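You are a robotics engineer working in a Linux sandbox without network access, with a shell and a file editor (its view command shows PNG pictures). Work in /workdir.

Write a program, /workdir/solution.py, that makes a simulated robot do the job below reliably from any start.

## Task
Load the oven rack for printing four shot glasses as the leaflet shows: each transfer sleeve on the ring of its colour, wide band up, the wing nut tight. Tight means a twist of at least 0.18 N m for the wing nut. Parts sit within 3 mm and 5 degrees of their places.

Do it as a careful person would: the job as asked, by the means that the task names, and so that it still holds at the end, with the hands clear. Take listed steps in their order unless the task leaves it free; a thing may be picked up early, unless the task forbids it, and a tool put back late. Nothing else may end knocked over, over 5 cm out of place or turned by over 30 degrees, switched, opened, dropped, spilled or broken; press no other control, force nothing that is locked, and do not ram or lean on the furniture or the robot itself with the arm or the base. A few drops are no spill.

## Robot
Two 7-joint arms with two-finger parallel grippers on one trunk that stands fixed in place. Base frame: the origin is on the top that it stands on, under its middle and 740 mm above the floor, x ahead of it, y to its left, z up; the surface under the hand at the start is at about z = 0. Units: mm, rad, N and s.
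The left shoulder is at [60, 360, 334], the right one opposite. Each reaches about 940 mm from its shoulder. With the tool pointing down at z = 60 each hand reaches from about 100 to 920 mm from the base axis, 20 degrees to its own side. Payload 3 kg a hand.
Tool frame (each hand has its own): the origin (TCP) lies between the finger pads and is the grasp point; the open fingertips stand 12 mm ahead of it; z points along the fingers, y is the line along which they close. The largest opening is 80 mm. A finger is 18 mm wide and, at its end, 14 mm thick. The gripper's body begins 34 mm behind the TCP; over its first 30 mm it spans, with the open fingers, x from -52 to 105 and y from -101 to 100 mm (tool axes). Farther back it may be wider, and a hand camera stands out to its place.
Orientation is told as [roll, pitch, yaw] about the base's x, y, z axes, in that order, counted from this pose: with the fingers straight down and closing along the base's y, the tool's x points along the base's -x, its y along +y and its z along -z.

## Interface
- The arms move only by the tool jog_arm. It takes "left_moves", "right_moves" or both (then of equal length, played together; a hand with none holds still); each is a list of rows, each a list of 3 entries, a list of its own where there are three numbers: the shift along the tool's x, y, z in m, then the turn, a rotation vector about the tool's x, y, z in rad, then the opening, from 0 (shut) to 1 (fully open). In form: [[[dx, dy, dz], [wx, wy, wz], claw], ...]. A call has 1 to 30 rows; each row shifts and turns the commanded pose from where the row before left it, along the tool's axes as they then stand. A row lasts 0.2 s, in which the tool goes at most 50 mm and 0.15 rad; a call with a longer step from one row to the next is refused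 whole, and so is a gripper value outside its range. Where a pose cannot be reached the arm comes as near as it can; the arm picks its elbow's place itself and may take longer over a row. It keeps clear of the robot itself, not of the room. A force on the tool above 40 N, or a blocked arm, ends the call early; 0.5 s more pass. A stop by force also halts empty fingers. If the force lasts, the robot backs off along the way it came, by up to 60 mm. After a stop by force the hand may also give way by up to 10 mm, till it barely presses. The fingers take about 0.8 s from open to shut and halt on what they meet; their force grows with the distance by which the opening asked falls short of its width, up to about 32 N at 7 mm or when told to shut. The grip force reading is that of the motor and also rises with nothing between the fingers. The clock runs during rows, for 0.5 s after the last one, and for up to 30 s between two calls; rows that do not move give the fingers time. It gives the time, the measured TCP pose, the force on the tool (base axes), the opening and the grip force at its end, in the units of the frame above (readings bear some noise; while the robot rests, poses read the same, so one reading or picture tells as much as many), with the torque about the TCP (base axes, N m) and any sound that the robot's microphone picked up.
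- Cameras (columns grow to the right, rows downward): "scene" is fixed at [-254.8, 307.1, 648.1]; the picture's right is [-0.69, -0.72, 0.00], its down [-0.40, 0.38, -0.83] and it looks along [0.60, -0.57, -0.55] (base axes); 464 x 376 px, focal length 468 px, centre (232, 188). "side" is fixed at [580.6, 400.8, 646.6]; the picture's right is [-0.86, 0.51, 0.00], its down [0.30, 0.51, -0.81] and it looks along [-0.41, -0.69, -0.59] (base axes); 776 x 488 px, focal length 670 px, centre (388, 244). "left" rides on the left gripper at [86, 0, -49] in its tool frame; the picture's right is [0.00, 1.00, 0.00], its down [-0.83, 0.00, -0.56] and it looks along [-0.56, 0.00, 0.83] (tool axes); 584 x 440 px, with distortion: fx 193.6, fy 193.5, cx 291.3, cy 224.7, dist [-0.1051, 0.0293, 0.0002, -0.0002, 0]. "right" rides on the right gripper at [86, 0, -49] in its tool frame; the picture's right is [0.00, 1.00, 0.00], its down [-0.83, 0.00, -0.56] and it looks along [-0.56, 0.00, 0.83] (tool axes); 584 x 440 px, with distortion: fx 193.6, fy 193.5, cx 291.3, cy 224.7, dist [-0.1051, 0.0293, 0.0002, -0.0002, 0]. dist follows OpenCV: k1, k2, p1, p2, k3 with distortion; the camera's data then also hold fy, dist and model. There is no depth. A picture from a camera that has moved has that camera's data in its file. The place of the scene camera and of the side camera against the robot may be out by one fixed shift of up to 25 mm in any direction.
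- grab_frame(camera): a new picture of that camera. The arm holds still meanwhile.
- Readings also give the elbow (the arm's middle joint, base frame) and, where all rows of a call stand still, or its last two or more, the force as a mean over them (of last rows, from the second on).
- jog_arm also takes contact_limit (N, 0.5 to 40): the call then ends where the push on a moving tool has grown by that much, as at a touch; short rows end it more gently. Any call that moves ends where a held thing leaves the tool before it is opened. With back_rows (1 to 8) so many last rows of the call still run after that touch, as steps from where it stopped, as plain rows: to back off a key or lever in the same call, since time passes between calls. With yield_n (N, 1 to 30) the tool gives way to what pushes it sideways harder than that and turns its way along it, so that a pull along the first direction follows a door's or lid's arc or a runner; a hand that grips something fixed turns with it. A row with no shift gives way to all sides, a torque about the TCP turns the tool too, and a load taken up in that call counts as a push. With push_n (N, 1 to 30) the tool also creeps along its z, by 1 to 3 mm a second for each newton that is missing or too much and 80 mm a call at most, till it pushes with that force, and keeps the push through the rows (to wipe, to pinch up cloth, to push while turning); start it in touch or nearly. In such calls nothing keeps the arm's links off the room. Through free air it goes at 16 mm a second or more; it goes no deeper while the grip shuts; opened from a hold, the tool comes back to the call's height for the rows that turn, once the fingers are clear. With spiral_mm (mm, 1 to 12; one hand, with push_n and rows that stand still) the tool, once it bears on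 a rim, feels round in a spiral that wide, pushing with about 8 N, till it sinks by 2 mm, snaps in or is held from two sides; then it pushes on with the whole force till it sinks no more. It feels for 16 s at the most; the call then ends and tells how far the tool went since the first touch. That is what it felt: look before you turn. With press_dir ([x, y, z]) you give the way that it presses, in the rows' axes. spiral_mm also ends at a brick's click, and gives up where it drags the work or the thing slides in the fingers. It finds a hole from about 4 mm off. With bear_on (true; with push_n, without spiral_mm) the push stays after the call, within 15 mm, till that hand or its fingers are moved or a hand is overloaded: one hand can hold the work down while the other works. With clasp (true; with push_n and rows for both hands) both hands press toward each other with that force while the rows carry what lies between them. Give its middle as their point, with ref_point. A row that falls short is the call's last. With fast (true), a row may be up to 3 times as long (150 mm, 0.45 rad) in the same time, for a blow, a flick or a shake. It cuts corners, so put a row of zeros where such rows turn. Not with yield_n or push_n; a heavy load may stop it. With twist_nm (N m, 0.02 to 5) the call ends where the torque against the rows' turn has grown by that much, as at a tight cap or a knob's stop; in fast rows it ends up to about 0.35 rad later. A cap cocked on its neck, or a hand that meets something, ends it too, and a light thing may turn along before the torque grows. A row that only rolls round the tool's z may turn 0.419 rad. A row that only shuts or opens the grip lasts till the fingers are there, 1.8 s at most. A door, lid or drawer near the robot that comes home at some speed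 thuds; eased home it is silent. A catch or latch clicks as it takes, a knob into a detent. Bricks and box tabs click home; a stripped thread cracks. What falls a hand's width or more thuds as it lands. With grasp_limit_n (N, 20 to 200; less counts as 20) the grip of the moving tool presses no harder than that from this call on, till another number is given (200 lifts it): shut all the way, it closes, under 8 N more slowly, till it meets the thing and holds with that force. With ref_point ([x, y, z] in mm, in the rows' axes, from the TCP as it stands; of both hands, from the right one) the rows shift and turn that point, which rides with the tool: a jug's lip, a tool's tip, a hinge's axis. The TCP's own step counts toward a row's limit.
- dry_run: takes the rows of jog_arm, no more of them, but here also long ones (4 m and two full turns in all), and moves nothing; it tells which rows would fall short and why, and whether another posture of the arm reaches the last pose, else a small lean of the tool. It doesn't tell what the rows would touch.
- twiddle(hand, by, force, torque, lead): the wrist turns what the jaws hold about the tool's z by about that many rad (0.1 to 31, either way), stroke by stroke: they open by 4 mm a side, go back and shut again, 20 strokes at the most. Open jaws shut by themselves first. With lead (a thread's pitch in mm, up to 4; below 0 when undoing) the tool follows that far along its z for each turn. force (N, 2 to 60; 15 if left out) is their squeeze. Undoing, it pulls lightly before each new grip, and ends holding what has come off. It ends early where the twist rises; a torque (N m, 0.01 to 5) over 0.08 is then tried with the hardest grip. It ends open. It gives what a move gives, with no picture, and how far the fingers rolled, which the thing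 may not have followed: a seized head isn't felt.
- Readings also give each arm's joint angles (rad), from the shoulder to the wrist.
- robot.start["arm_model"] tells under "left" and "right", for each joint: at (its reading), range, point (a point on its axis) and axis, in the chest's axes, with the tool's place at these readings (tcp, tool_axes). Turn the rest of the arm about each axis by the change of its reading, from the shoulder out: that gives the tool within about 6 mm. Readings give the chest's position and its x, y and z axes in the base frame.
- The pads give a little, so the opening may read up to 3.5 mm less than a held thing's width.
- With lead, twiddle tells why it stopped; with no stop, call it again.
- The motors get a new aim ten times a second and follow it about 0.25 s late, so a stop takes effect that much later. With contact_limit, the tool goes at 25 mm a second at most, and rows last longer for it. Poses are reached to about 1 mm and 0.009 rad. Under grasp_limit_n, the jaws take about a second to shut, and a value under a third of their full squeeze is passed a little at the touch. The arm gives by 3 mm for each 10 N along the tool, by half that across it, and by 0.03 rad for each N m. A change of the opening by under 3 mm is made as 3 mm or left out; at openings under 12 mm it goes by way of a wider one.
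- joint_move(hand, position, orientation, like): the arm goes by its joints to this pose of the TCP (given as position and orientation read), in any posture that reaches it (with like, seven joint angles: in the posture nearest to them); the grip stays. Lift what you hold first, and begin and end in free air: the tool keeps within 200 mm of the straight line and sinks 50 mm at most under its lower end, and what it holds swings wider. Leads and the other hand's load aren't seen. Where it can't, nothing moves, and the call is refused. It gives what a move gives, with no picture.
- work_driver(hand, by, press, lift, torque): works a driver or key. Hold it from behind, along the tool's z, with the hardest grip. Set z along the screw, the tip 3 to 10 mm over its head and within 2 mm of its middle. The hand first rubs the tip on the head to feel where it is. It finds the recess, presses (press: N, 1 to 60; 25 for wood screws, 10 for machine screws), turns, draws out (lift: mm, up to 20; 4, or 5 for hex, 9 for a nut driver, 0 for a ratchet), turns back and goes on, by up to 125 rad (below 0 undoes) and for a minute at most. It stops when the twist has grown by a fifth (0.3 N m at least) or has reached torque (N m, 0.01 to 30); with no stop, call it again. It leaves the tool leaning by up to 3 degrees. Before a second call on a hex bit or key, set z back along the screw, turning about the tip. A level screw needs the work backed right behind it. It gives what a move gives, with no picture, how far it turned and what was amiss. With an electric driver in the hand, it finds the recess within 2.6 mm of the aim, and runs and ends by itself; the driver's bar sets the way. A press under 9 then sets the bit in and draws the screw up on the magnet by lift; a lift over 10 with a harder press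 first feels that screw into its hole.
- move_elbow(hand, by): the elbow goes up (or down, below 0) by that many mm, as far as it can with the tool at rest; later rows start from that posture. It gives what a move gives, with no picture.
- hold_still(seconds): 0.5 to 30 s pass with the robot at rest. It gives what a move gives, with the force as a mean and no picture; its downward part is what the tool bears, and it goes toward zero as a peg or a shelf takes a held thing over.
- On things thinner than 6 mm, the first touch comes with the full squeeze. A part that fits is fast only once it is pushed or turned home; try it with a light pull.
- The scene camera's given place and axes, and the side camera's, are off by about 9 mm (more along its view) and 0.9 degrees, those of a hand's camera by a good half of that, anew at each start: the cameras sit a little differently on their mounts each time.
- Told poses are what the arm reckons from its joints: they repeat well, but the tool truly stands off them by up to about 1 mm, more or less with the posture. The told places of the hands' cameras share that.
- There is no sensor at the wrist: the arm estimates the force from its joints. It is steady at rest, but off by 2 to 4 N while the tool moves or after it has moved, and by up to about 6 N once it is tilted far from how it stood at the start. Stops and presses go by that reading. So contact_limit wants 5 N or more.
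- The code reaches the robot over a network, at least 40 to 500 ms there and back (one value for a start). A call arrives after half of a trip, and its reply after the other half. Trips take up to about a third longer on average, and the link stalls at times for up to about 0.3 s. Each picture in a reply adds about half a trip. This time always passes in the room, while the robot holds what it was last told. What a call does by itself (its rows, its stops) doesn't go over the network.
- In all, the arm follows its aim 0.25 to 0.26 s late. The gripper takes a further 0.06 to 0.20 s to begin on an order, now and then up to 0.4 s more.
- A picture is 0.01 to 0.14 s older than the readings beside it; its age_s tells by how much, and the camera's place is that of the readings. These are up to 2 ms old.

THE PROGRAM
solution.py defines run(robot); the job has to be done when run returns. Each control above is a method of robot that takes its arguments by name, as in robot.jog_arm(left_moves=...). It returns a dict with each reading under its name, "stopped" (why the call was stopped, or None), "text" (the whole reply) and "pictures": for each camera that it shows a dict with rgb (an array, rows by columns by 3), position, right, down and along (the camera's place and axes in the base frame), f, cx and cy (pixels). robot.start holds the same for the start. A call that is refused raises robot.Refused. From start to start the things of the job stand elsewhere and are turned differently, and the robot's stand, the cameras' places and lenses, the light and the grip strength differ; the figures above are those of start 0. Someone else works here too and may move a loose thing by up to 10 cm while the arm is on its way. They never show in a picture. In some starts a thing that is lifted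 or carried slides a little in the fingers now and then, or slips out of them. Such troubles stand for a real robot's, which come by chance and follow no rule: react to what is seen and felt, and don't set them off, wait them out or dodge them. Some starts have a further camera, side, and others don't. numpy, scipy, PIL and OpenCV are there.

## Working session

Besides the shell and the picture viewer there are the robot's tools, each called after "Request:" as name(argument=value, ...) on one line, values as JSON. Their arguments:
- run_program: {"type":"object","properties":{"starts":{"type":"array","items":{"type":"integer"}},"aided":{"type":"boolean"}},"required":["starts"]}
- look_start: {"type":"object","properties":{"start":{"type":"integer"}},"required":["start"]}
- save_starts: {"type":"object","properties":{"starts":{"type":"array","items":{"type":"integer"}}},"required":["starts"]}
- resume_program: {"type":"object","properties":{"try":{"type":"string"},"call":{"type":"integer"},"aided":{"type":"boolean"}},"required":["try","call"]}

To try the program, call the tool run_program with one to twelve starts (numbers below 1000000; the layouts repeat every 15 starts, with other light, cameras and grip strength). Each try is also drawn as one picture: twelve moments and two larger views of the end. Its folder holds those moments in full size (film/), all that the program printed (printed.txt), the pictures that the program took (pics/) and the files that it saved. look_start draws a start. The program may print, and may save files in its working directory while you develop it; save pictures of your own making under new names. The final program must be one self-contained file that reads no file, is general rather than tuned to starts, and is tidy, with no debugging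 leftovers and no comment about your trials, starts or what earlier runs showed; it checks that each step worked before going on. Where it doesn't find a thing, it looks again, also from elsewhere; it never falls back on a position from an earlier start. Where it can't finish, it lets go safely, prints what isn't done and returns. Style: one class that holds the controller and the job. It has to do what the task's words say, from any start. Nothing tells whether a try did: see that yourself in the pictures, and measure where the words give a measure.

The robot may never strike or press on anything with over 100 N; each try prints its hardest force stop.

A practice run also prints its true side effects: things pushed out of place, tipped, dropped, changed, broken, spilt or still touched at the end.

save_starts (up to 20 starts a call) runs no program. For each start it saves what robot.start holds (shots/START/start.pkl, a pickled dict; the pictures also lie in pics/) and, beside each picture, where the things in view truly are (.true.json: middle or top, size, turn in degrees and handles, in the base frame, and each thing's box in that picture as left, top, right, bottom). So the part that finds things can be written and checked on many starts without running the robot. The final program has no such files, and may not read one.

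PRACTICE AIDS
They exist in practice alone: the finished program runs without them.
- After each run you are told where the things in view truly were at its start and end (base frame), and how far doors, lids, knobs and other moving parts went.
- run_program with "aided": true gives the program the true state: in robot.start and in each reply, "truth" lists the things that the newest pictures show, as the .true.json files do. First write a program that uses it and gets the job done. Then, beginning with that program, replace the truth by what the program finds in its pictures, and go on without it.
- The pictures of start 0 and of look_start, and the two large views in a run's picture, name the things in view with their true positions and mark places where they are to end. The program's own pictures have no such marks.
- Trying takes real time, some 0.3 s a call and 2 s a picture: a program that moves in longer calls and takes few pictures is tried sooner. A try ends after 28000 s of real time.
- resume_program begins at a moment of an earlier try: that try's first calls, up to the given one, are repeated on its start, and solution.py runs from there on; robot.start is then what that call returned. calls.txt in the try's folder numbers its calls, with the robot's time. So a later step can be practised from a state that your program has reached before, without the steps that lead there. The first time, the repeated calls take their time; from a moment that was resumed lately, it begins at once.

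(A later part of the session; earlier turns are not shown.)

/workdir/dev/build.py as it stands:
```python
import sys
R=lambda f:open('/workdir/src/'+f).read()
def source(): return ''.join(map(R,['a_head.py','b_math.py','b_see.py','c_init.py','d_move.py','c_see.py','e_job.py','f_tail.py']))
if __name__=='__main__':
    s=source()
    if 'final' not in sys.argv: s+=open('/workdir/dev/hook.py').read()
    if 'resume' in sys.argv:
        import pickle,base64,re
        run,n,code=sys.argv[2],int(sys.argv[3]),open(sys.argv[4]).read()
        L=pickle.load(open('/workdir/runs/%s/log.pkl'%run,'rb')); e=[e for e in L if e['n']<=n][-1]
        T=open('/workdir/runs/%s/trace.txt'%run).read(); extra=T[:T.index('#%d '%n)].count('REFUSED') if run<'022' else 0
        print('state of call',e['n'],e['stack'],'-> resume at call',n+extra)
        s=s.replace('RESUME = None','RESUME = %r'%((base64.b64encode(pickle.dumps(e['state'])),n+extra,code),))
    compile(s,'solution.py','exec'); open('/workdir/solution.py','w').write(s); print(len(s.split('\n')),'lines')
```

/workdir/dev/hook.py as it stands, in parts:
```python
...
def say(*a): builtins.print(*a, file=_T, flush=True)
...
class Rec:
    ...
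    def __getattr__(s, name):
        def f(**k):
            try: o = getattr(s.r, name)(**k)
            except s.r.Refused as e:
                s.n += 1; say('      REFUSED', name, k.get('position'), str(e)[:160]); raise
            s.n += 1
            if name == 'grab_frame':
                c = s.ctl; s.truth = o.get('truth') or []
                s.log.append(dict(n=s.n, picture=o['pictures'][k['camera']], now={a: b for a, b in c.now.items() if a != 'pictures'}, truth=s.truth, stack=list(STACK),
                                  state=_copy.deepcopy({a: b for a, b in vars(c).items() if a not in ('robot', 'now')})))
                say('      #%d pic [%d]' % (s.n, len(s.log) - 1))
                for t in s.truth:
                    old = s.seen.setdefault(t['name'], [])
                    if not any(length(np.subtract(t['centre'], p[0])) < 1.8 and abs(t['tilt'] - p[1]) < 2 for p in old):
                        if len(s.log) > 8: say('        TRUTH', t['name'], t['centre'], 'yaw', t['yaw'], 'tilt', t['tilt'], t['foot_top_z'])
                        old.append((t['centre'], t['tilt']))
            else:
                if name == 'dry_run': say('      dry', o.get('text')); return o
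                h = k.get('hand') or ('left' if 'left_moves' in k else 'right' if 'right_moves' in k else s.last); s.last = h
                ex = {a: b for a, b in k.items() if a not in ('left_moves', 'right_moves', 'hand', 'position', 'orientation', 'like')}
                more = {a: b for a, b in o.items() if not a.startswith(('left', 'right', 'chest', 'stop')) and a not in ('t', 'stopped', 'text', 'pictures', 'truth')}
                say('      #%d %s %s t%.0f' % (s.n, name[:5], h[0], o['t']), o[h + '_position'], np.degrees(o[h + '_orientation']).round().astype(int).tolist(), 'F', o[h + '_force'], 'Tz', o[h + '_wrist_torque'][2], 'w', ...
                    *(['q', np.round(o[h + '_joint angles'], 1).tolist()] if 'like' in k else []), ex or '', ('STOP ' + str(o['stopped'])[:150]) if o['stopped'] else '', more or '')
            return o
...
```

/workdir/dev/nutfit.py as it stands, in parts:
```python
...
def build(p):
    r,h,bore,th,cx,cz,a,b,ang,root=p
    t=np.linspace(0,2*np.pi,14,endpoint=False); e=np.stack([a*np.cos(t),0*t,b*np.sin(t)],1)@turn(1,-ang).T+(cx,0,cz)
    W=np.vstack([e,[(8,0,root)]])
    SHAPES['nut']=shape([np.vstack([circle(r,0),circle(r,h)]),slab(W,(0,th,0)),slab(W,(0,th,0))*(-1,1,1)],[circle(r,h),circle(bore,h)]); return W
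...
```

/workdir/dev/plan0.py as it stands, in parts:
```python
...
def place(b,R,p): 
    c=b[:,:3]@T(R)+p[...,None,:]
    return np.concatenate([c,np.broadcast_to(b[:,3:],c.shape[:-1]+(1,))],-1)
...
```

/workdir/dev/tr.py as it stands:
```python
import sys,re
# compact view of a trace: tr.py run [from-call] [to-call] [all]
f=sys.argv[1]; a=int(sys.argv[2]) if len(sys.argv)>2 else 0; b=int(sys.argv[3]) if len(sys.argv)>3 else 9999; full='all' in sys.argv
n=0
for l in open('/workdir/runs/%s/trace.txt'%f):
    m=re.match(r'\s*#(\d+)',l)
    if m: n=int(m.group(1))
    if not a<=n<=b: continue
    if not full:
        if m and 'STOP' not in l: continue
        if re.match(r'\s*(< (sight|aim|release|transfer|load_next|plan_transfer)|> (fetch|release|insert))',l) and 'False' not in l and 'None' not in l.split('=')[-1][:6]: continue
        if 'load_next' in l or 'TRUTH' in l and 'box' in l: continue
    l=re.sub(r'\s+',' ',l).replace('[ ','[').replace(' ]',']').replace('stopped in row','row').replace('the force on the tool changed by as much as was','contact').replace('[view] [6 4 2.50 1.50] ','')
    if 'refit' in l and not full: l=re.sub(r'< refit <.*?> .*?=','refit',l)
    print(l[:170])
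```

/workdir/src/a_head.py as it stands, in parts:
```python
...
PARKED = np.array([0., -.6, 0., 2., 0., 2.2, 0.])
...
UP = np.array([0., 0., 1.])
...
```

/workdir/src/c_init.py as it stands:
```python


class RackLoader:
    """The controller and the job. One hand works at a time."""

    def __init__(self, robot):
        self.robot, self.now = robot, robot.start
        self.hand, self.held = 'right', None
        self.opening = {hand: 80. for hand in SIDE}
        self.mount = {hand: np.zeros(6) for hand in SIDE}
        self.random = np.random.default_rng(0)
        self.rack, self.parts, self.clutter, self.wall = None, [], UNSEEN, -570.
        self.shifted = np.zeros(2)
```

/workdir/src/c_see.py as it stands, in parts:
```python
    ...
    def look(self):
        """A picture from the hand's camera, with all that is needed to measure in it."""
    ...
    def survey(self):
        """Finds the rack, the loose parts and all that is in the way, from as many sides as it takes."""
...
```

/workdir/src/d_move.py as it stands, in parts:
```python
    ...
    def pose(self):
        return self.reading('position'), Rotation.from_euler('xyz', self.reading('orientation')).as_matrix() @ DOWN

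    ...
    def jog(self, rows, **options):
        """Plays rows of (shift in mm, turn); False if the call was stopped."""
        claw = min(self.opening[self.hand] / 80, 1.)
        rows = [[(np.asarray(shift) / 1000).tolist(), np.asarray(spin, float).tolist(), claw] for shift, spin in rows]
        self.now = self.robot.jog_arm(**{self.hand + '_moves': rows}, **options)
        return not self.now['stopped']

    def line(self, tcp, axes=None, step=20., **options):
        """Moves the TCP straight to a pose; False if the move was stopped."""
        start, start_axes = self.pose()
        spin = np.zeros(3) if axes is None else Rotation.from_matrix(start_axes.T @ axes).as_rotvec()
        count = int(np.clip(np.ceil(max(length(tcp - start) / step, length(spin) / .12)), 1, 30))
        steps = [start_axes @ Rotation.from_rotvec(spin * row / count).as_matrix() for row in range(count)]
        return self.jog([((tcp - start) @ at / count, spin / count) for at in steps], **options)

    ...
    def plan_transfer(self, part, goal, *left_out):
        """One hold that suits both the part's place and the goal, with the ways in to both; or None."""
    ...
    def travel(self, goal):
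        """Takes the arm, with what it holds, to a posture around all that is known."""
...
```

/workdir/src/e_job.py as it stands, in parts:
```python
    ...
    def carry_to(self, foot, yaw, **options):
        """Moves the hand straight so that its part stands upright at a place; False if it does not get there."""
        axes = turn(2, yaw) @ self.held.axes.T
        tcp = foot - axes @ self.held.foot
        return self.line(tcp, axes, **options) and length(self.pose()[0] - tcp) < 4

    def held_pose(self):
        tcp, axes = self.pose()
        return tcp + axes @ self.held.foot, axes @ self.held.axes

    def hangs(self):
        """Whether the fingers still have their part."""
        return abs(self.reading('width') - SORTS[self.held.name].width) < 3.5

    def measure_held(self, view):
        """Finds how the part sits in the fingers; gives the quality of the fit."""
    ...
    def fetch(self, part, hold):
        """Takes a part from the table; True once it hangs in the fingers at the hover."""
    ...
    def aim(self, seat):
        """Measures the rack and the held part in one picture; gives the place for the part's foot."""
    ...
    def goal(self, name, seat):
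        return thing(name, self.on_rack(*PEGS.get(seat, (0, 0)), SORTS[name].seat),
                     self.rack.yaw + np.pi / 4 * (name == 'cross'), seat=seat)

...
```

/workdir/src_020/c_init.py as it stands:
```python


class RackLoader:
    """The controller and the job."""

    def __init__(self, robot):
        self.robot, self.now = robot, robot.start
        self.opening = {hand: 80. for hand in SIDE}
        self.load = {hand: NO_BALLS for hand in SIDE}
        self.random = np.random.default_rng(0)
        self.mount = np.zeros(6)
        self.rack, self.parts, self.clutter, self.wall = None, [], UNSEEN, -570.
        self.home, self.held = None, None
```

```bash
cd /workdir; cat > tmp/t.py <<'E'
globals().update(x=x,rec=rec)
def main():
    x.opening['right']=0
    yaw=-0.18
    for k,off in enumerate([(1.5,0),(0,-1.5),(-1.2,1.2),(0,2.2),(.5,.5),(-2,-1)]):
        say('=== trial',k,off)
        for _ in range(2):
            foot=x.aim('rod'); above=foot+(118+7-111)*UP
            x.carry_to(above,yaw)
        x.carry_to(foot+(*off,118+1.5-111),yaw,step=3.)
        say('before',x.held_pose()[0],'goal',foot)
        down=-UP@x.pose()[1]
        x.jog([(np.zeros(3),np.zeros(3))]*3,push_n=8,spiral_mm=3,press_dir=down.tolist())
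        say(x.now['text'][:500]); say('after',x.held_pose()[0])
        x.look()
        f=x.held_pose()[0]
        x.carry_to(np.array([*f[:2],126]),yaw,step=3.,contact_limit=10)
main()
E
python dev/build.py resume 021_start6 618 tmp/t.py
```

```text
state of call 618 ['load_all', 'load_next', 'transfer', 'deliver', 'insert', 'aim'] -> resume at call 628
1301 lines
```

Request:
resume_program(try="021_start6", call=628, aided=true)

```text
start 6: the program ran to its end; ended at 855 s after 48 calls; force stops 1, the hardest at 40 N; side effects: none; picture: runs/024_start6/film.png
truly, at the start (base frame, mm): oven rack middle [237.0, -397.0, 59.0], turned -85.0 degrees; white shot glass middle [224.0, -534.0, 40.0], turned -97.0 degrees; sunrise transfer sleeve middle [365.0, -624.0, 37.0], turned -108.0 degrees; silicone wrap middle [176.0, -252.0, 32.0], turned -97.0 degrees; white shot glass middle [294.0, -531.0, 40.0], turned -83.0 degrees; silicone wrap middle [234.0, -159.0, 32.0], turned -95.0 degrees; white shot glass middle [403.0, -406.0, 40.0], turned -85.0 degrees; mountain transfer sleeve middle [450.0, -617.0, 37.0], turned -38.0 degrees; silicone wrap middle [266.0, -240.0, 32.0], turned -107.0 degrees; white shot glass middle [394.0, -498.0, 40.0], turned -88.0 degrees; wave transfer sleeve middle [260.0, -609.0, 37.0], turned -50.0 degrees; silicone wrap middle [305.0, -165.0, 32.0], turned -90.0 degrees; hold-down cross middle [414.0, -226.0, 8.0], turned -96.0 degrees; wing nut middle [445.0, -345.0, 11.0], turned -17.0 degrees; leaflet middle [595.0, -361.0, 139.0], turned -87.0 degrees; shipping label middle [412.0, -65.0, 75.0], turned -90.0 degrees
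truly, at the end (base frame, mm): oven rack middle [277.0, -397.0, 59.0], turned -85.0 degrees; white shot glass middle [323.0, -435.0, 48.0], turned -122.0 degrees; sunrise transfer sleeve middle [231.0, -357.0, 45.0], turned -119.0 degrees; silicone wrap middle [324.0, -435.0, 40.0], turned -151.0 degrees; white shot glass middle [317.0, -351.0, 48.0], turned -93.0 degrees; flower transfer sleeve middle [238.0, -444.0, 45.0], turned -105.0 degrees; silicone wrap middle [231.0, -356.0, 40.0], turned 168.0 degrees; white shot glass middle [231.0, -357.0, 48.0], turned -111.0 degrees; mountain transfer sleeve middle [324.0, -435.0, 45.0], turned -164.0 degrees; silicone wrap middle [315.0, -350.0, 40.0], turned -115.0 degrees; white shot glass middle [238.0, -444.0, 48.0], turned -172.0 degrees; wave transfer sleeve middle [316.0, -350.0, 45.0], turned -135.0 degrees; silicone wrap middle [239.0, -445.0, 40.0], turned -128.0 degrees; hold-down cross middle [276.0, -396.0, 96.0], turned 5.0 degrees; wing nut middle [467.0, -340.0, 11.0], turned 41.0 degrees; leaflet middle [595.0, -361.0, 139.0], turned -87.0 degrees
```

```bash
cd /workdir; cat runs/024_start6/trace.txt | sed 's/  */ /g' | cut -c1-330 | head -70
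```

```text
=== trial 0 (1.5, 0)
 #629 pic [0]
 < measure_held view = [0.13 [-0.06 1.1 -0.2 -0. 0.16 0.99]]
 < refit <rack [ 276.73 -397.18 0.77] y5 q0.69> [view] [6 4 2.50 1.50] = <rack [ 276.89 -396.51 0.62] y5 q0.78>
< aim rod = [ 276.89 -396.51 111.62]
 #630 jog_a r t751 [276.8, -396.6, 142.7] [1, 25, -28] F [2.1, -2.9, -1.3] Tz -0.12 w 0.0 30.5 
 #631 pic [1]
 < measure_held view = [0.21 [ 0.33 -0.27 0.09 0.02 0.08 0.39]]
 < refit <rack [ 276.89 -396.51 0.62] y5 q0.78> [view] [6 4 2.50 1.50] = <rack [ 276.79 -397.01 0.61] y5 q0.75>
< aim rod = [ 276.79 -397.01 111.61]
 #632 jog_a r t752 [277.3, -397.8, 142.8] [0, 25, -28] F [2.5, -1.9, -2.2] Tz -0.14 w 0.0 30.9 
 #633 jog_a r t753 [277.6, -397.6, 136.9] [1, 26, -28] F [1.5, -1.8, -1.2] Tz -0.13 w 0.0 31.0 
before [ 277.69 -396.88 119.89] goal [ 276.79 -397.01 111.61]
 #634 jog_a r t767 [285.7, -402.0, 128.2] [1, 25, -29] F [3.3, 0.7, -0.9] Tz 0.11 w 0.0 31.0 {'push_n': 8, 'spiral_mm': 3, 'press_dir': [-0.4322622395127468, -0.017132180125200333, 0.9015851843811444]} {'the right tool went since the first touch': [8.3, -4.8, -4.6]}
t: 767.2
left_position: [301.6, 360.3, 563.1]
left_orientation: [-0.002, 0.461, -0.002]
left_force: [0.7, 0.9, -1.6]
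left_mean force: [0.71, 0.85, -1.64]
left_wrist_torque: [-0.1, 0.2, 0.0]
left_width: 80.0
left_finger_force: 0.0
left_joint angles: [0.005, -0.599, -0.003, 2.0, 0.0, 2.201, 0.0]
left_elbow: [-50.0, 361.0, 642.0]
right_position: [285.7, -402.0, 128.2]
right_orientation: [0.019, 0.445, -0.501]
right_force: [3.3, 0.7, -0.9]
right_mean force: [2.65, -1.7, 5.86]
right_wrist_torque: [0.
after [ 285.83 -401.3 111.19]
 #635 pic [2]
 #636 jog_a r t769 [285.6, -401.9, 142.1] [1, 26, -28] F [0.6, -0.9, -2.9] Tz -0.17 w 0.0 30.8 {'contact_limit': 10} 
=== trial 1 (0, -1.5)
 #637 pic [3]
 < measure_held view = [0.28 [ 0.44 0.51 0.05 0.03 0.05 -0.33]]
 < refit <rack [ 276.79 -397.01 0.61] y5 q0.75> [view] [6 4 2.50 1.50] = <rack [ 276.92 -396.94 0.57] y5 q0.70>
< aim rod = [ 276.92 -396.94 111.57]
 #638 jog_a r t770 [276.8, -397.6, 142.7] [1, 25, -28] F [2.9, -1.8, -0.8] Tz -0.08 w 0.0 30.5 
 #639 pic [4]
 < measure_held view = [0.30 [ 1.54 -0.4 0.29 0.01 -0.98 -0.16]]
 < refit <rack [ 276.92 -396.94 0.57] y5 q0.70> [view] [6 4 2.50 1.50] = <rack [ 276.6 -397.17 0.67] y5 q0.74>
< aim rod = [ 276.6 -397.17 111.67]
 #640 jog_a r t771 [277.0, -397.6, 142.7] [1, 25, -28] F [3.1, -1.8, -0.7] Tz -0.08 w 0.0 30.7 
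 #641 jog_a r t772 [275.7, -399.1, 137.7] [1, 26, -28] F [2.0, -1.6, -2.2] Tz -0.04 w 0.0 30.8 
before [ 275.72 -398.47 120.69] goal [ 276.6 -397.17 111.67]
 #642 jog_a r t780 [282.5, -403.8, 129.0] [1, 26, -28] F [4.8, 2.4, 1.3] Tz 0.03 w 0.0 30.8 {'push_n': 8, 'spiral_mm': 3, 'press_dir': [-0.4331637711763425, -0.010815523206450253, 0.9012503380293735]} {'the right tool went since the first touch': [6.8, -4.7, -3.8]}
t: 780.4
left_position: [301.6, 360.3, 563.1]
left_orientation: [-0.002, 0.461, -0.002]
left_force: [0.8, 0.9, -1.5]
left_mean force: [0.81, 0.88, -1.52]
left_wrist_torque: [-0.11, 0.18, 0.0]
left_width: 80.0
left_finger_force: 0.0
left_joint angles: [0.005, -0.599, -0.003, 2.0, 0.0, 2.201, 0.0]
left_elbow: [-50.0, 361.0, 642.0]
right_position: [282.5, -403.8, 129.0]
right_orientation: [0.018, 0.447, -0.497]
right_force: [4.8, 2.4, 1.3]
right_mean force: [2.24, -1.85, 5.28]
right_wrist_torque: [
after [ 282.59 -403.09 111.99]
 #643 pic [5]
 #644 jog_a r t782 [281.1, -404.4, 142.1] [1, 25, -29] F [1.5, -0.7, -3.0] Tz -0.24 w 0.0 30.8 {'contact_limit': 10} 
=== trial 2 (-1.2, 1.2)
 #645 pic [6]
 < measure_held view = [0.31 [-0.89 -1.31 0.05 -0.03 -0.48 0.89]]
 < refit <rack [ 276.6 -397.17 0.67] y5 q0.74> [view] [6 4 2.50 1.50] = <rack [ 276.66 -396.9 0.65] y5 q0.70>
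< aim rod = [ 276.66 -396.9 111.65]
 #646 jog_a r t783 [278.0, -396.6, 141.7] [1, 26, -29] F [4.0, -1.1, -1.9] Tz -0.12 w 0.0 30.9 
```

```bash
cd /workdir; grep -n "" runs/021_start6/calls.txt | sed -n '1,3p'; awk '{print}' runs/021_start6/calls.txt | grep -E " 73[3-7]\." | cut -c1-160; grep -c REFUSED runs/021_start6/trace.txt; grep -n "^ *#62[0-9]\|^ *#630" runs/021_start6/calls.txt | head
```

```text
1:1 2.0 s jog_arm
2:2 3.0 s jog_arm
3:3 5.4 s joint_move
613 733.3 s jog_arm
614 733.4 s grab_frame
615 734.3 s jog_arm
616 734.4 s grab_frame
617 735.3 s jog_arm
618 735.4 s grab_frame
619 736.3 s jog_arm
620 737.9 s jog_arm
10
```

```bash
cd /workdir; grep -i -c refus runs/021_start6/calls.txt runs/021_start0/calls.txt; grep -i refus runs/021_start0/calls.txt | head -3; sed -n 606,612p runs/021_start6/calls.txt; tail -2 runs/021_start6/calls.txt; tail -1 runs/021_start6/trace.txt; echo; tail -2 runs/021_start0/calls.txt; tail -1 runs/021_start0/trace.txt; grep -c REFUSED runs/021_start0/trace.txt; head -3 runs/024_start6/calls.txt; sed -n 624,632p runs/024_start6/calls.txt; cat runs/024_start6/printed.txt | head
```

```text
runs/021_start6/calls.txt:0
runs/021_start0/calls.txt:0
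606 723.8 s jog_arm
607 725.8 s jog_arm
608 725.9 s grab_frame
609 727.5 s joint_move
610 729.0 s joint_move
611 731.9 s joint_move
612 732.0 s grab_frame
752 966.1 s grab_frame
753 969.7 s joint_move
END real 796 s, robot 970 s, 753 calls, 213 pics

298 367.2 s joint_move
299 367.3 s grab_frame
END real 330 s, robot 367 s, 299 calls, 102 pics
0
1 2.0 s jog_arm
2 3.0 s jog_arm
3 5.4 s joint_move
624 744.3 s jog_arm
625 745.3 s jog_arm
626 746.5 s jog_arm
627 746.6 s grab_frame
628 749.0 s joint_move
629 749.0 s grab_frame
630 751.0 s jog_arm
631 751.1 s grab_frame
632 752.0 s jog_arm
```

```bash
cd /workdir; python - <<'E'
p='dev/hook.py'; s=open(p).read()
s=s.replace("s.n += 1; say('      REFUSED'","say('      REFUSED'"); open(p,'w').write(s)
p='dev/build.py'; s=open(p).read()
s=s.replace("extra=T[:T.index('#%d '%n)].count('REFUSED') if run<'022' else 0","extra=0")
s=s.replace("    compile(s,","""    if 'exp' in sys.argv:
        import pickle,base64
        s=s.replace('RESUME = None','RESUME = %r'%((base64.b64encode(pickle.dumps({})),0,open(sys.argv[2]).read()),))
    compile(s,""")
open(p,'w').write(s)
E
cat > tmp/t.py <<'E'
globals().update(x=x,rec=rec)
def main():
    for x.hand in ('right', 'left'):
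        tcp = x.pose()[0]
        x.line(np.array([*tcp[:2], max(tcp[2], 380)]))
    x.travel(PARKED); x.hand='right'; x.survey()
    part=[p for p in x.parts if p.name=='nut'][0]; goal=x.goal('nut','rod'); hold=x.plan_transfer(part,goal)
    yaw=hold.place.yaw + part.yaw - hold.pick.yaw
    assert x.fetch(part,hold) and x.travel(hold.place.q)
    for k,off in enumerate([(1.5,0),(0,-1.5),(-1.2,1.2),(0,2.2),(.5,.5),(-2,-1),(0,0),(0,0)]):
        say('=== trial',k,off)
        if not x.hangs(): break
        for _ in range(2):
            foot=x.aim('rod'); above=foot+(118+7-111)*UP
            x.carry_to(above,yaw)
        x.carry_to(foot+(*off,118+1.5-111),yaw,step=3.)
        say('before',x.held_pose()[0],'goal',foot)
        down=-UP@x.pose()[1]
        x.jog([(np.zeros(3),np.zeros(3))]*3,push_n=8,spiral_mm=3,press_dir=down.tolist())
        say('after',x.held_pose()[0], x.now['right_mean force'], x.now['text'].split('chest axes')[1][60:])
        x.measure_held(x.look())
        f=x.held_pose()[0]
        x.carry_to(np.array([*f[:2],126]),yaw,step=3.,contact_limit=10)
main()
E
python dev/build.py exp tmp/t.py
```

```text
1301 lines
```

Request:
run_program(starts=[1], aided=true)

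```text
start 1: the program ran to its end; ended at 147 s after 97 calls; force stops 0; side effects: oven nut is still touched; picture: runs/025_start1/film.png
truly, at the start (base frame, mm): oven rack middle [291.0, -398.0, 59.0], turned -94.0 degrees; white shot glass middle [159.0, -516.0, 40.0], turned -101.0 degrees; sunrise transfer sleeve middle [362.0, -618.0, 37.0], turned -89.0 degrees; silicone wrap middle [179.0, -243.0, 32.0], turned -71.0 degrees; white shot glass middle [236.0, -532.0, 40.0], turned -91.0 degrees; silicone wrap middle [209.0, -144.0, 32.0], turned -96.0 degrees; white shot glass middle [436.0, -427.0, 40.0], turned -63.0 degrees; mountain transfer sleeve middle [437.0, -595.0, 37.0], turned -39.0 degrees; silicone wrap middle [299.0, -257.0, 32.0], turned -101.0 degrees; white shot glass middle [454.0, -502.0, 40.0], turned -60.0 degrees; wave transfer sleeve middle [303.0, -536.0, 37.0], turned -28.0 degrees; silicone wrap middle [289.0, -176.0, 32.0], turned -61.0 degrees; hold-down cross middle [426.0, -220.0, 8.0], turned -96.0 degrees; wing nut middle [439.0, -345.0, 11.0], turned 4.0 degrees; leaflet middle [601.0, -415.0, 139.0], turned -92.0 degrees; shipping label middle [412.0, -65.0, 75.0], turned -90.0 degrees
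truly, at the end (base frame, mm): oven rack middle [279.0, -393.0, 59.0], turned -93.0 degrees; white shot glass middle [159.0, -516.0, 40.0], turned -101.0 degrees; sunrise transfer sleeve middle [362.0, -618.0, 37.0], turned -89.0 degrees; silicone wrap middle [179.0, -243.0, 32.0], turned -71.0 degrees; white shot glass middle [236.0, -532.0, 40.0], turned -91.0 degrees; flower transfer sleeve middle [109.0, -588.0, 37.0], turned -101.0 degrees; silicone wrap middle [209.0, -144.0, 32.0], turned -96.0 degrees; white shot glass middle [436.0, -427.0, 40.0], turned -63.0 degrees; mountain transfer sleeve middle [437.0, -595.0, 37.0], turned -39.0 degrees; silicone wrap middle [299.0, -257.0, 32.0], turned -101.0 degrees; white shot glass middle [454.0, -502.0, 40.0], turned -60.0 degrees; wave transfer sleeve middle [303.0, -536.0, 37.0], turned -28.0 degrees; silicone wrap middle [289.0, -176.0, 32.0], turned -61.0 degrees; hold-down cross middle [426.0, -220.0, 8.0], turned -96.0 degrees; wing nut middle [280.0, -394.0, 122.0], turned -154.0 degrees; leaflet middle [601.0, -415.0, 139.0], turned -92.0 degrees
```

```bash
cd /workdir; sed -n '/> fetch/,$p' runs/025_start1/trace.txt | sed 's/  */ /g; s/.press_dir.*\]} {/{/' | grep -v "refit <rack\|< aim\| pic " | cut -c1-330 | head -90
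```

```text
> fetch <nut [ 438.97 -345.17 -0. ] y4 q0.68> {pitch=0.59 side=0 ease=0.88 pick={yaw=2.69 ease=0.88 hover=[ 402.9 -327.88 154. ]} place={yaw=-0.06 ease=1.37 hover=[ 331.34 -400.48 148. ]}}
 #22 joint r t44 [400.5, -326.3, 168.7] [0, 34, 155] F [-1.2, -1.1, -0.9] Tz -0.13 w 79.9 0.0 q [-1.0, -0.4, 1.6, 2.8, 2.3, -0.1, 1.9] 
 #23 jog_a r t46 [400.4, -326.4, 168.6] [0, 34, 154] F [-0.6, -1.3, -1.1] Tz -0.12 w 33.7 0.1 
 < refit <nut [ 438.97 -345.17 -0. ] y4 q0.68> [view] [6 4 2.50 1.50] = <nut [ 438.56 -344.83 -0. ] y4 q0.75>
 < sight <nut [ 438.56 -344.83 -0. ] y4 q0.68> = True
 #25 jog_a r t48 [436.2, -343.5, 39.7] [0, 34, 154] F [-0.5, -1.1, -1.2] Tz 0.01 w 33.7 0.0 
 TRUTH label feeder [438.0, -65.0, 38.0] yaw -90.0 tilt 0 [0.0, 75.0]
 < refit <nut [ 438.56 -344.83 -0. ] y4 q0.68> [view] [6 4 2.50 1.50] = <nut [ 438.49 -344.98 -0. ] y5 q0.73>
 < sight <nut [ 438.49 -344.98 -0. ] y5 q0.68> = True
 #27 jog_a r t50 [436.0, -343.6, 38.1] [0, 34, 155] F [-1.5, -0.3, 1.1] Tz -0.11 w 33.7 0.1 
 #28 jog_a r t52 [436.2, -344.4, 15.3] [0, 34, 155] F [0.8, -1.6, 1.6] Tz -0.09 w 33.7 0.0 {'contact_limit': 7} 
 #29 jog_a r t53 [436.2, -344.3, 15.3] [0, 34, 155] F [0.0, -0.9, 0.4] Tz -0.05 w 16.2 31.2 
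 #30 jog_a r t54 [436.3, -344.4, 39.3] [0, 34, 155] F [-0.1, 1.3, -0.6] Tz -0.09 w 15.8 30.7 
 #31 jog_a r t56 [399.6, -326.1, 168.9] [0, 34, 154] F [1.7, 0.0, -1.6] Tz -0.23 w 15.8 31.2 
 TRUTH wing nut [402.0, -327.0, 164.0] yaw -4.0 tilt 0 [153.0, 175.0]
 < measure_held view = [0.72 [ 0.54 0.11 -0.54 -0.08 -1.1 -6.66]]
< fetch = True (8s)
 #33 joint r t62 [334.0, -401.1, 163.3] [0, 34, -4] F [2.1, -1.8, -2.0] Tz -0.08 w 15.8 30.0 q [-1.1, -0.3, 1.0, 2.7, 0.2, 1.2, -0.2] 
=== trial 0 (1.5, 0)
 TRUTH wing nut [331.0, -401.0, 159.0] yaw -162.0 tilt 0 [148.0, 170.0]
 < measure_held view = [0.67 [-0.83 0.1 -0.02 0.02 -0.14 -0.29]]
 #35 jog_a r t63 [294.4, -397.7, 140.2] [1, 35, 5] F [-1.0, -0.3, 0.0] Tz 0.1 w 15.8 31.3 
 TRUTH wing nut [291.0, -398.0, 136.0] yaw -153.0 tilt 2 [124.0, 147.0]
 < measure_held view = [0.71 [ 0.15 -0.28 -0.03 0.05 0.59 0.03]]
 #37 jog_a r t65 [294.8, -397.6, 141.5] [0, 35, 4] F [-0.5, -1.3, -1.4] Tz -0.12 w 15.8 30.6 
 #38 jog_a r t66 [296.0, -397.7, 135.8] [0, 35, 4] F [1.7, -2.0, -1.4] Tz -0.12 w 15.8 30.7 
before [ 292.97 -398.02 120.11] goal [ 291.2 -398.23 111.1 ]
 #39 jog_a r t72 [295.0, -397.8, 126.8] [0, 35, 4] F [-0.1, -3.5, 0.5] Tz -0.13 w 15.8 30.6 {'push_n': 8, 'spiral_mm': 3, 'press_dir': [-0.5720475257855376, 0.0, 0.8202204753861274]} STOP stopped in row 3 (right hand): it sank and bears again, or is held from two sides; the commanded pose is now the measured one {'the right tool
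after [ 291.99 -398.09 111.1 ] [-0.39, -0.92, 6.11] 
stopped in row 3 (right hand): it sank and bears again, or is held from two sides; the commanded pose is now the measured one
 TRUTH wing nut [291.0, -398.0, 122.0] yaw -154.0 tilt 0 [111.0, 133.0]
< measure_held view = [0.71 [-0.68 -0.03 -0.2 -0.03 -0.77 -0.19]]
 #41 jog_a r t73 [294.9, -397.8, 126.8] [0, 35, 4] F [1.7, -0.2, -1.5] Tz -0.08 w 15.8 31.3 {'contact_limit': 10} STOP stopped in row 2 (right hand): the force on the tool changed by as much as was asked; the commanded pose now lies on the row's line, as far along as t 
=== trial 1 (0, -1.5)
 < measure_held view = [0.72 [ 0.01 0.07 -0.06 -0.03 -0.36 0. ]]
 #43 jog_a r t75 [295.2, -398.1, 141.2] [0, 36, 5] F [0.9, -1.9, -1.7] Tz -0.3 w 15.8 30.7 
 < measure_held view = [0.70 [-0.14 0.31 0.05 0.05 0.12 -0.03]]
 #45 jog_a r t76 [295.0, -398.1, 141.0] [0, 36, 5] F [0.9, -1.9, -1.6] Tz -0.31 w 15.8 31.1 
 #46 jog_a r t77 [294.4, -399.3, 135.0] [0, 36, 5] F [0.8, -3.1, 0.6] Tz -0.15 w 15.8 31.0 
before [ 290.47 -399.32 119.17] goal [ 291.02 -398.06 111.08]
 #47 jog_a r t80 [294.9, -398.0, 126.7] [0, 36, 5] F [1.0, -1.9, -0.1] Tz -0.18 w 15.8 30.8 {'push_n': 8, 'spiral_mm': 3, 'press_dir': [-0.5875275257138918, -0.0032368080924477724, 0.8091977073632157]} STOP stopped in row 3 (right hand): it sank and bears again, or is held from two sides; the commanded pose is now the measured o
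after [ 290.97 -398.05 110.86] [-0.25, -0.13, 3.85] d in row 3 (right hand): it sank and bears again, or is held from two sides; the commanded pose is now the measured one
< measure_held view = [0.70 [ 0.4 -0.17 -0. -0.08 -0.94 0.19]]
 #49 jog_a r t82 [294.7, -397.9, 126.7] [0, 36, 5] F [-2.3, -2.7, 0.7] Tz -0.25 w 15.8 30.7 {'contact_limit': 10} STOP stopped in row 3 (right hand): the force on the tool changed by as much as was asked; the commanded pose now lies on the row's line, as far along as t 
=== trial 2 (-1.2, 1.2)
 < measure_held view = [0.66 [-0.04 0.09 -0.14 0.04 -0.3 0.11]]
 #51 jog_a r t84 [294.5, -397.8, 140.8] [0, 37, 4] F [0.6, -0.8, -0.9] Tz -0.13 w 15.8 31.2 
 < measure_held view = [0.68 [-0.07 0. 0.05 -0.02 0.33 -0.06]]
 #53 jog_a r t85 [294.5, -397.6, 141.2] [1, 37, 5] F [0.4, -0.8, -1.0] Tz -0.2 w 15.8 31.4 
 #54 jog_a r t86 [292.5, -397.9, 135.5] [0, 37, 4] F [0.8, -1.5, 0.5] Tz -0.04 w 15.8 31.6 
before [ 288.81 -398.05 119.61] goal [ 290.59 -398. 111.01]
 #55 jog_a r t92 [293.7, -398.0, 126.8] [0, 37, 4] F [1.5, -1.5, 1.2] Tz -0.13 w 15.8 30.3 {'push_n': 8, 'spiral_mm': 3, 'press_dir': [-0.6019972375486065, 0.002395490913924214, 0.7984945758157207]} STOP stopped in row 3 (right hand): it sank and bears again, or is held from two sides; the commanded pose is now the measured one 
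after [ 290.01 -398.16 110.91] [1.09, -1.35, 6.13] d in row 3 (right hand): it sank and bears again, or is held from two sides; the commanded pose is now the measured one
< measure_held view = [0.66 [ 0.03 0.03 -0.02 0.05 -0.81 0.04]]
 #57 jog_a r t94 [293.1, -397.9, 126.8] [0, 37, 4] F [1.0, -0.5, 0.6] Tz -0.16 w 15.8 31.5 {'contact_limit': 10} STOP stopped in row 2 (right hand): the force on the tool changed by as much as was asked; the commanded pose now lies on the row's line, as far along as t 
=== trial 3 (0, 2.2)
 TRUTH oven rack [289.0, -398.0, 59.0] yaw -93.0 tilt 0 [0.0, 118.0]
 TRUTH wing nut [289.0, -398.0, 122.0] yaw -154.0 tilt 0 [111.0, 133.0]
 < measure_held view = [0.67 [ 0.01 0.07 -0.09 0.01 -0.44 -0.02]]
 #59 jog_a r t95 [294.5, -398.3, 141.2] [0, 38, 5] F [0.9, -1.4, -1.9] Tz -0.13 w 15.8 30.7 
 TRUTH oven rack [286.0, -397.0, 59.0] yaw -93.0 tilt 0 [0.0, 118.0]
 < measure_held view = [0.69 [-0.78 0.07 -0.15 0.03 0.3 0.09]]
 #61 jog_a r t96 [289.4, -397.1, 140.9] [0, 38, 5] F [1.3, -1.0, -0.3] Tz -0.09 w 15.8 31.0 
 #62 jog_a r t98 [290.7, -394.4, 135.7] [0, 38, 4] F [1.7, -2.6, -0.9] Tz -0.23 w 15.8 31.3 
before [ 286.16 -394.47 119.61] goal [ 285.72 -397.07 110.92]
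 #63 jog_a r t103 [290.0, -396.8, 126.7] [0, 38, 4] F [-1.2, -3.6, 1.2] Tz -0.37 w 15.8 31.8 {'push_n': 8, 'spiral_mm': 3, 'press_dir': [-0.6186317311312672, 0.003928389100927701, 0.7856712728594595]} STOP stopped in row 3 (right hand): it sank and bears again, or is held from two sides; the commanded pose is now the measured on
after [ 285.46 -396.87 110.61] [-0.15, -2.25, 5.65] d in row 3 (right hand): it sank and bears again, or is held from two sides; the commanded pose is now the measured one
 TRUTH wing nut [286.0, -397.0, 122.0] yaw -153.0 tilt 0 [111.0, 133.0]
< measure_held view = [0.69 [ 0.3 0.21 0.11 0.01 -0.97 -0.35]]
 #65 jog_a r t104 [289.8, -396.7, 126.7] [0, 38, 4] F [-0.8, -1.1, -0.8] Tz -0.11 w 15.8 30.9 {'contact_limit': 10} STOP stopped in row 3 (right hand): the force on the tool changed by as much as was asked; the commanded pose now lies on the row's line, as far along as t 
=== trial 4 (0.5, 0.5)
 < measure_held view = [0.70 [ 0. 0.06 -0.08 0.13 -0.36 0.04]]
 #67 jog_a r t106 [289.3, -396.5, 140.6] [0, 40, 5] F [-0.6, 0.2, -1.5] Tz -0.14 w 15.8 31.2 
 TRUTH wing nut [285.0, -397.0, 136.0] yaw -153.0 tilt 1 [125.0, 148.0]
 < measure_held view = [0.69 [ 0.11 -0.61 0.31 -0.01 0.2 -0.04]]
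 #69 jog_a r t107 [289.3, -396.6, 141.7] [0, 39, 4] F [0.3, -0.9, -0.6] Tz -0.16 w 15.8 31.2 
 #70 jog_a r t109 [289.2, -396.1, 134.7] [0, 40, 5] F [1.1, -2.9, -0.4] Tz -0.28 w 15.8 31.0 
before [ 284.95 -396.46 119.04] goal [ 284.89 -396.88 111.17]
 #71 jog_a r t114 [289.4, -396.4, 126.5] [0, 40, 4] F [0.6, -1.6, 1.0] Tz -0.22 w 15.8 31.0 {'push_n': 8, 'spiral_mm': 3, 'press_dir': [-0.6388480523811821, 0.0023079953451345253, 0.7693294737147781]} STOP stopped in row 3 (right hand): it sank and bears again, or is held from two sides; the commanded pose is now the measured on
after [ 285.15 -396.71 110.84] [-0.57, -0.61, 5.84] d in row 3 (right hand): it sank and bears again, or is held from two sides; the commanded pose is now the measured one
< measure_held view = [0.65 [ 0.04 0.3 0.23 0.04 -0.67 0.39]]
 #73 jog_a r t116 [288.5, -396.0, 126.6] [0, 40, 4] F [-1.6, -0.6, 0.7] Tz -0.23 w 15.8 30.8 {'contact_limit': 10} STOP stopped in row 2 (right hand): the force on the tool changed by as much as was asked; the commanded pose now lies on the row's line, as far along as t 
=== trial 5 (-2, -1)
 TRUTH oven rack [284.0, -396.0, 59.0] yaw -93.0 tilt 0 [0.0, 118.0]
 TRUTH wing nut [284.0, -396.0, 122.0] yaw -153.0 tilt 0 [111.0, 133.0]
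 < measure_held view = [0.68 [-0.19 -0.06 -0.09 -0. -0.34 0.06]]
 #75 jog_a r t117 [289.2, -395.8, 141.5] [0, 40, 4] F [0.1, -2.0, -0.7] Tz -0.16 w 15.8 30.9 
 < measure_held view = [0.66 [-0.14 0. -0.18 -0.03 -0.25 -0.34]]
 #77 jog_a r t118 [287.7, -396.7, 140.4] [0, 41, 5] F [-0.5, -1.0, -1.6] Tz -0.16 w 15.8 31.2 
 #78 jog_a r t120 [286.5, -397.2, 135.5] [0, 41, 4] F [0.3, -0.4, 0.2] Tz -0.03 w 15.8 30.8 
```

```bash
cd /workdir; python dev/tr.py 021_start3 20 75 all | cut -c1-170 | head -90
```

```text
 #20 joint r t20 [310.2, -319.4, 166.8] [0, 40, 55] F [1.3, 0.4, 2.1] Tz -0.09 w 80.0 0.1 q [-0.6, -0.4, 1.0, 2.8, -0.1, 1.1, -0.6] 
 #21 pic [8] 
 < views_from [[30 -40 260 -45 40] [90 0 250 0 52] [10 0 230 0 30] [30 50 260 55 40]] [260.54 -397.77 0.] = [view view] 
 < calibrate <rack [260.54 -397.77 0.] y-0> [9] = True 
 < spot_parts [9] sleeve 4 = [<sleeve:blue [276.23 -615.47 -0.] y0 q0.71> <sleeve:orange [358.07 -591.79 -0.] y0 q0.68> <sleeve:pink [208.06 -602.48 -0.] y-0 q0.66> <slee
 < spot_parts [9] wrap 4 = [<wrap [116.49 -171.08 0.] y0 q0.78> <wrap [228.63 -237.34 0.] y-0 q0.69> <wrap [286.78 -151.34 0.] y0 q0.67> <wrap [316.4 -264.24 0.] y-0 q0.6
 < spot_parts [9] cross 1 = [<cross [434.61 -230.04 -0.] y52 q0.87>] 
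 < spot_parts [9] nut 1 = [<nut [449.24 -331.39 -0.] y169 q0.60>] 
 < spot_parts [9] glass 4 = [<glass [465.25 -409.5 -0.] y-0 q0.77> <glass [382.59 -430.88 -0.] y-0 q0.72> <glass [448.81 -477.49 -0.] y0 q0.69> <glass [129.84 -513.41 0.]
 < find_wall [9] = -689.50 
 < map_clutter [7] = arr(427, 4) (24s) 
< survey = None (42s) 
 < plan_rack_shift = [272.22 -381.45] 
 > shift_rack [272.22 -381.45] 
 #22 joint r t43 [263.5, -395.4, 153.5] [0, 50, 30] F [1.9, 0.2, 0.9] Tz 0.02 w 80.0 0.1 q [-0.9, -0.3, 1.0, 2.8, -0.1, 1.3, -0.4] 
 #23 jog_a r t45 [263.5, -395.3, 153.5] [0, 50, 30] F [1.7, 0.2, 0.9] Tz 0.01 w 30.2 0.1 
 #24 pic [9] 
 < refit <rack [260.22 -397.45 0.] y-0> [view] [8 6 4 2.50 1.50] = <rack [260.22 -397.42 0.] y-0 q0.93> 
 < sight_rack = True 
 #25 jog_a r t46 [263.9, -395.5, 138.8] [1, 50, 30] F [1.2, 1.5, 1.8] Tz 0.08 w 30.2 0.2 
 #26 jog_a r t47 [263.3, -395.4, 109.2] [0, 50, 30] F [-0.7, 1.3, 2.0] Tz 0.24 w 30.2 0.0 {'contact_limit': 7} 
 #27 jog_a r t48 [263.3, -395.4, 109.2] [0, 50, 30] F [-1.0, 1.7, 2.3] Tz 0.23 w 7.5 21.2 {'grasp_limit_n': 20} 
 #28 jog_a r t49 [263.3, -395.4, 109.2] [0, 50, 30] F [-0.9, 1.3, 2.4] Tz 0.21 w 7.5 21.5 {'grasp_limit_n': 200} 
 #29 jog_a r t50 [262.3, -396.5, 113.5] [0, 50, 30] F [-0.3, -0.5, -12.0] Tz 0.06 w 7.5 21.2 
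 #30 jog_a r t52 [275.8, -378.7, 119.1] [0, 50, 30] F [-0.7, -0.3, -12.1] Tz 0.04 w 7.5 21.3 
 #31 jog_a r t54 [275.8, -380.2, 109.6] [0, 50, 30] F [-1.0, -2.5, -2.3] Tz 0.12 w 7.5 21.2 
 #32 jog_a r t56 [275.6, -380.5, 109.9] [0, 50, 30] F [0.4, 0.8, 1.5] Tz 0.08 w 30.4 0.1 
 #33 jog_a r t57 [275.6, -379.0, 152.0] [-1, 50, 30] F [0.8, -1.2, 1.4] Tz -0.09 w 30.4 0.1 
 #34 pic [10] 
 TRUTH oven rack [273.0, -382.0, 59.0] yaw -90.0 tilt 0 [0.0, 118.0] 
 < refit <rack [272.28 -382.42 0.] y-0> [view] [8 6 4 2.50 1.50] = <rack [272.3 -382.79 0.] y-0 q0.92> 
 < sight_rack = True 
 < shift_rack = True (13s) 
 < plan_transfer <glass [465.25 -409.5 -0.] y-0 q0.77> <glass [229.49 -339.6 8.] y-0 @orange> = {pitch=0.73 side=0 ease=0.48 pick={yaw=2.36 ease=1.12 hover=[436.97 -381.2
 < plan_transfer <glass [448.81 -477.49 -0.] y0 q0.69> <glass [229.49 -339.6 8.] y-0 @orange> = {pitch=0.73 side=0 ease=0.48 pick={yaw=3.14 ease=1.12 hover=[448.81 -477.4
 < plan_transfer <glass [382.59 -430.88 -0.] y-0 q0.72> <glass [229.49 -339.6 8.] y-0 @orange> = {pitch=0.73 side=0 ease=0.48 pick={yaw=4.97 ease=1.22 hover=[382.59 -430.
 < plan_transfer <glass [129.81 -513.43 0.] y0 q0.63> <glass [229.49 -339.6 8.] y-0 @orange> = {pitch=0.73 side=0 ease=0.48 pick={yaw=5.76 ease=0.81 hover=[129.81 -513.43
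 > transfer <glass [465.25 -409.5 -0.] y-0 q0.77> <glass [229.49 -339.6 8.] y-0 @orange> {pitch=0.73 side=0 ease=0.48 pick={yaw=2.36 ease=1.12 hover=[436.97 -381.21 105.]
 > fetch <glass [465.25 -409.5 -0.] y-0 q0.77> {pitch=0.73 side=0 ease=0.48 pick={yaw=2.36 ease=1.12 hover=[436.97 -381.21 105.]} place={yaw=0.78 ease=0.52 hover=[257.9 -
 #35 joint r t62 [434.8, -378.8, 178.2] [0, 42, 135] F [1.9, 0.6, 1.8] Tz -0.17 w 30.4 0.1 q [-1.3, -0.9, 1.3, 2.7, -1.9, -0.3, -0.3] 
 #36 jog_a r t63 [434.8, -378.9, 178.1] [0, 42, 135] F [1.9, 0.6, 1.8] Tz -0.17 w 54.5 0.1 
 #37 pic [11] 
 < refit <glass [465.25 -409.5 -0.] y-0 q0.77> = <glass [466.51 -409.31 -0.] y-0 q0.75> 
 < sight <glass [466.51 -409.31 -0.] y-0 q0.77> = True 
 #38 jog_a r t65 [464.1, -406.9, 99.8] [0, 42, 135] F [0.8, 0.2, 1.2] Tz -0.03 w 54.5 0.1 
 #39 pic [12] 
 < refit <glass [466.51 -409.31 -0.] y-0 q0.77> = <glass [466.77 -409.47 -0.] y-0 q0.67> 
 < sight <glass [466.77 -409.47 -0.] y-0 q0.77> = True 
 #40 jog_a r t66 [464.2, -406.6, 95.3] [0, 42, 135] F [-1.3, 0.9, 1.5] Tz -0.03 w 54.5 0.1 
 #41 jog_a r t67 [464.6, -407.2, 73.7] [0, 42, 135] F [0.3, 0.3, 0.6] Tz -0.09 w 54.5 0.1 {'contact_limit': 7} 
 #42 jog_a r t69 [464.6, -407.1, 73.7] [0, 42, 135] F [0.4, 0.3, 0.9] Tz -0.08 w 37.7 20.6 
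 #43 jog_a r t70 [464.2, -407.1, 98.7] [0, 42, 135] F [0.0, 0.8, 0.9] Tz -0.05 w 37.7 21.0 
 #44 jog_a r t72 [434.9, -378.7, 179.2] [0, 42, 135] F [0.2, -1.8, -0.3] Tz 0.07 w 37.7 21.4 
 #45 pic [13] 
 TRUTH white shot glass [436.0, -381.0, 146.0] yaw -71.0 tilt 0 [106.0, 186.0] 
 < measure_held view = [0.56 [-0.24 0.99 0.44 0.2 -0.11 0.]] 
 < fetch = True (8s) 
 > deliver <glass [466.77 -409.47 -0.] y-0 q0.77> <glass [229.49 -339.6 8.] y-0 @orange> {yaw=0.78 ease=0.52 hover=[257.9 -311.44 105.]} -1.58 
 #46 joint r t74 [469.1, -239.0, 262.4] [-40, 17, 109] F [1.9, 0.6, 0.3] Tz 0.0 w 37.7 20.9 q [-0.9, -0.6, 1.0, 2.8, -1.4, -0.4, -0.3] 
 #47 joint r t76 [488.0, -316.0, 198.5] [-33, -12, 74] F [1.8, -0.7, -0.6] Tz 0.07 w 37.7 21.0 q [-1.2, -0.3, 1.1, 2.8, -1.0, -0.4, -0.2] 
 #48 joint r t78 [446.8, -28.7, 219.2] [-34, -1, 122] F [1.0, -0.2, 1.0] Tz 0.03 w 37.7 20.9 q [-1.3, -0.0, 1.9, 2.6, -1.2, -0.0, -0.3] 
 #49 joint r t81 [267.2, -136.1, 224.4] [-36, 29, 67] F [-0.1, -0.2, -0.9] Tz -0.03 w 37.7 21.3 q [-1.2, 0.4, 2.4, 2.7, -0.8, 1.5, 0.4] 
 #50 joint r t82 [260.1, -309.3, 178.8] [0, 42, 45] F [0.7, -0.5, 0.9] Tz 0.0 w 37.7 20.6 q [-1.7, 0.6, 2.1, 2.8, -0.6, 1.5, 0.2] 
 > insert orange -1.58 
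 #51 pic [14] 
 TRUTH white shot glass [258.0, -311.0, 145.0] yaw -162.0 tilt 0 [105.0, 185.0] 
 TRUTH shot glass box [298.0, -50.0, 23.0] yaw -88.0 tilt 0 [0.0, 45.0] 
 < measure_held view = [0.59 [0.21 -1.52 -0.71 -0.17 0.16 -0.]] 
 < refit <rack [272.3 -382.79 0.] y-0 q0.92> = <rack [272.76 -382.75 -0.21] y-0 q0.92> 
 < aim orange = [229.88 -339.63 7.79] 
 #52 jog_a r t84 [231.6, -337.0, 119.3] [0, 42, 45] F [0.9, 2.2, 0.8] Tz 0.11 w 37.7 20.2 
 #53 pic [15] 
 TRUTH white shot glass [230.0, -339.0, 86.0] yaw -162.0 tilt 0 [46.0, 126.0] 
 TRUTH key ring box [220.0, -53.0, 13.0] yaw -92.0 tilt 0 [0.0, 26.0] 
 < measure_held view = [0.64 [-0.13 0.17 -0.06 0.03 0.06 0.]] 
 < refit <rack [272.76 -382.75 -0.21] y-0 q0.92> = <rack [272.68 -382.79 0.18] y-0 q0.86> 
 < aim orange = [229.85 -339.62 8.18] 
 #54 jog_a r t85 [232.3, -336.9, 118.7] [0, 42, 45] F [1.7, 1.6, 1.0] Tz 0.07 w 37.7 20.8 
 #55 pic [16] 
 < measure_held view = [0.64 [0.23 -0.21 -0.04 0.08 0.02 -0.]] 
 < refit <rack [272.68 -382.79 0.18] y-0 q0.86> = <rack [272.78 -382.67 0.08] y-0 q0.85> 
 < aim orange = [229.96 -339.49 8.08] 
 #56 jog_a r t88 [231.5, -336.7, 81.5] [0, 42, 45] F [0.8, 1.1, 2.8] Tz 0.05 w 37.7 20.6 {'contact_limit': 6} STOP row 2 (right hand): contact asked; the commanded pose n
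 < insert = True (5s) 
 #57 jog_a r t88 [231.5, -336.6, 81.5] [0, 42, 45] F [0.7, 1.1, 2.4] Tz 0.03 w 53.6 0.1 
 #58 jog_a r t90 [230.9, -336.9, 119.5] [0, 42, 44] F [0.6, 2.5, 1.9] Tz 0.06 w 53.6 0.1 
 #59 jog_a r t91 [260.0, -307.9, 179.9] [0, 42, 45] F [1.0, -0.5, 1.4] Tz -0.06 w 53.6 0.0 
 #60 pic [17] 
 TRUTH white shot glass [230.0, -339.0, 48.0] yaw -162.0 tilt 0 [8.0, 88.0] 
 < refit <glass [229.32 -339.4 8.] y-90 q0.77 @orange> [view] = <glass [229.46 -339.71 8.] y-90 q0.63 @orange> 
```

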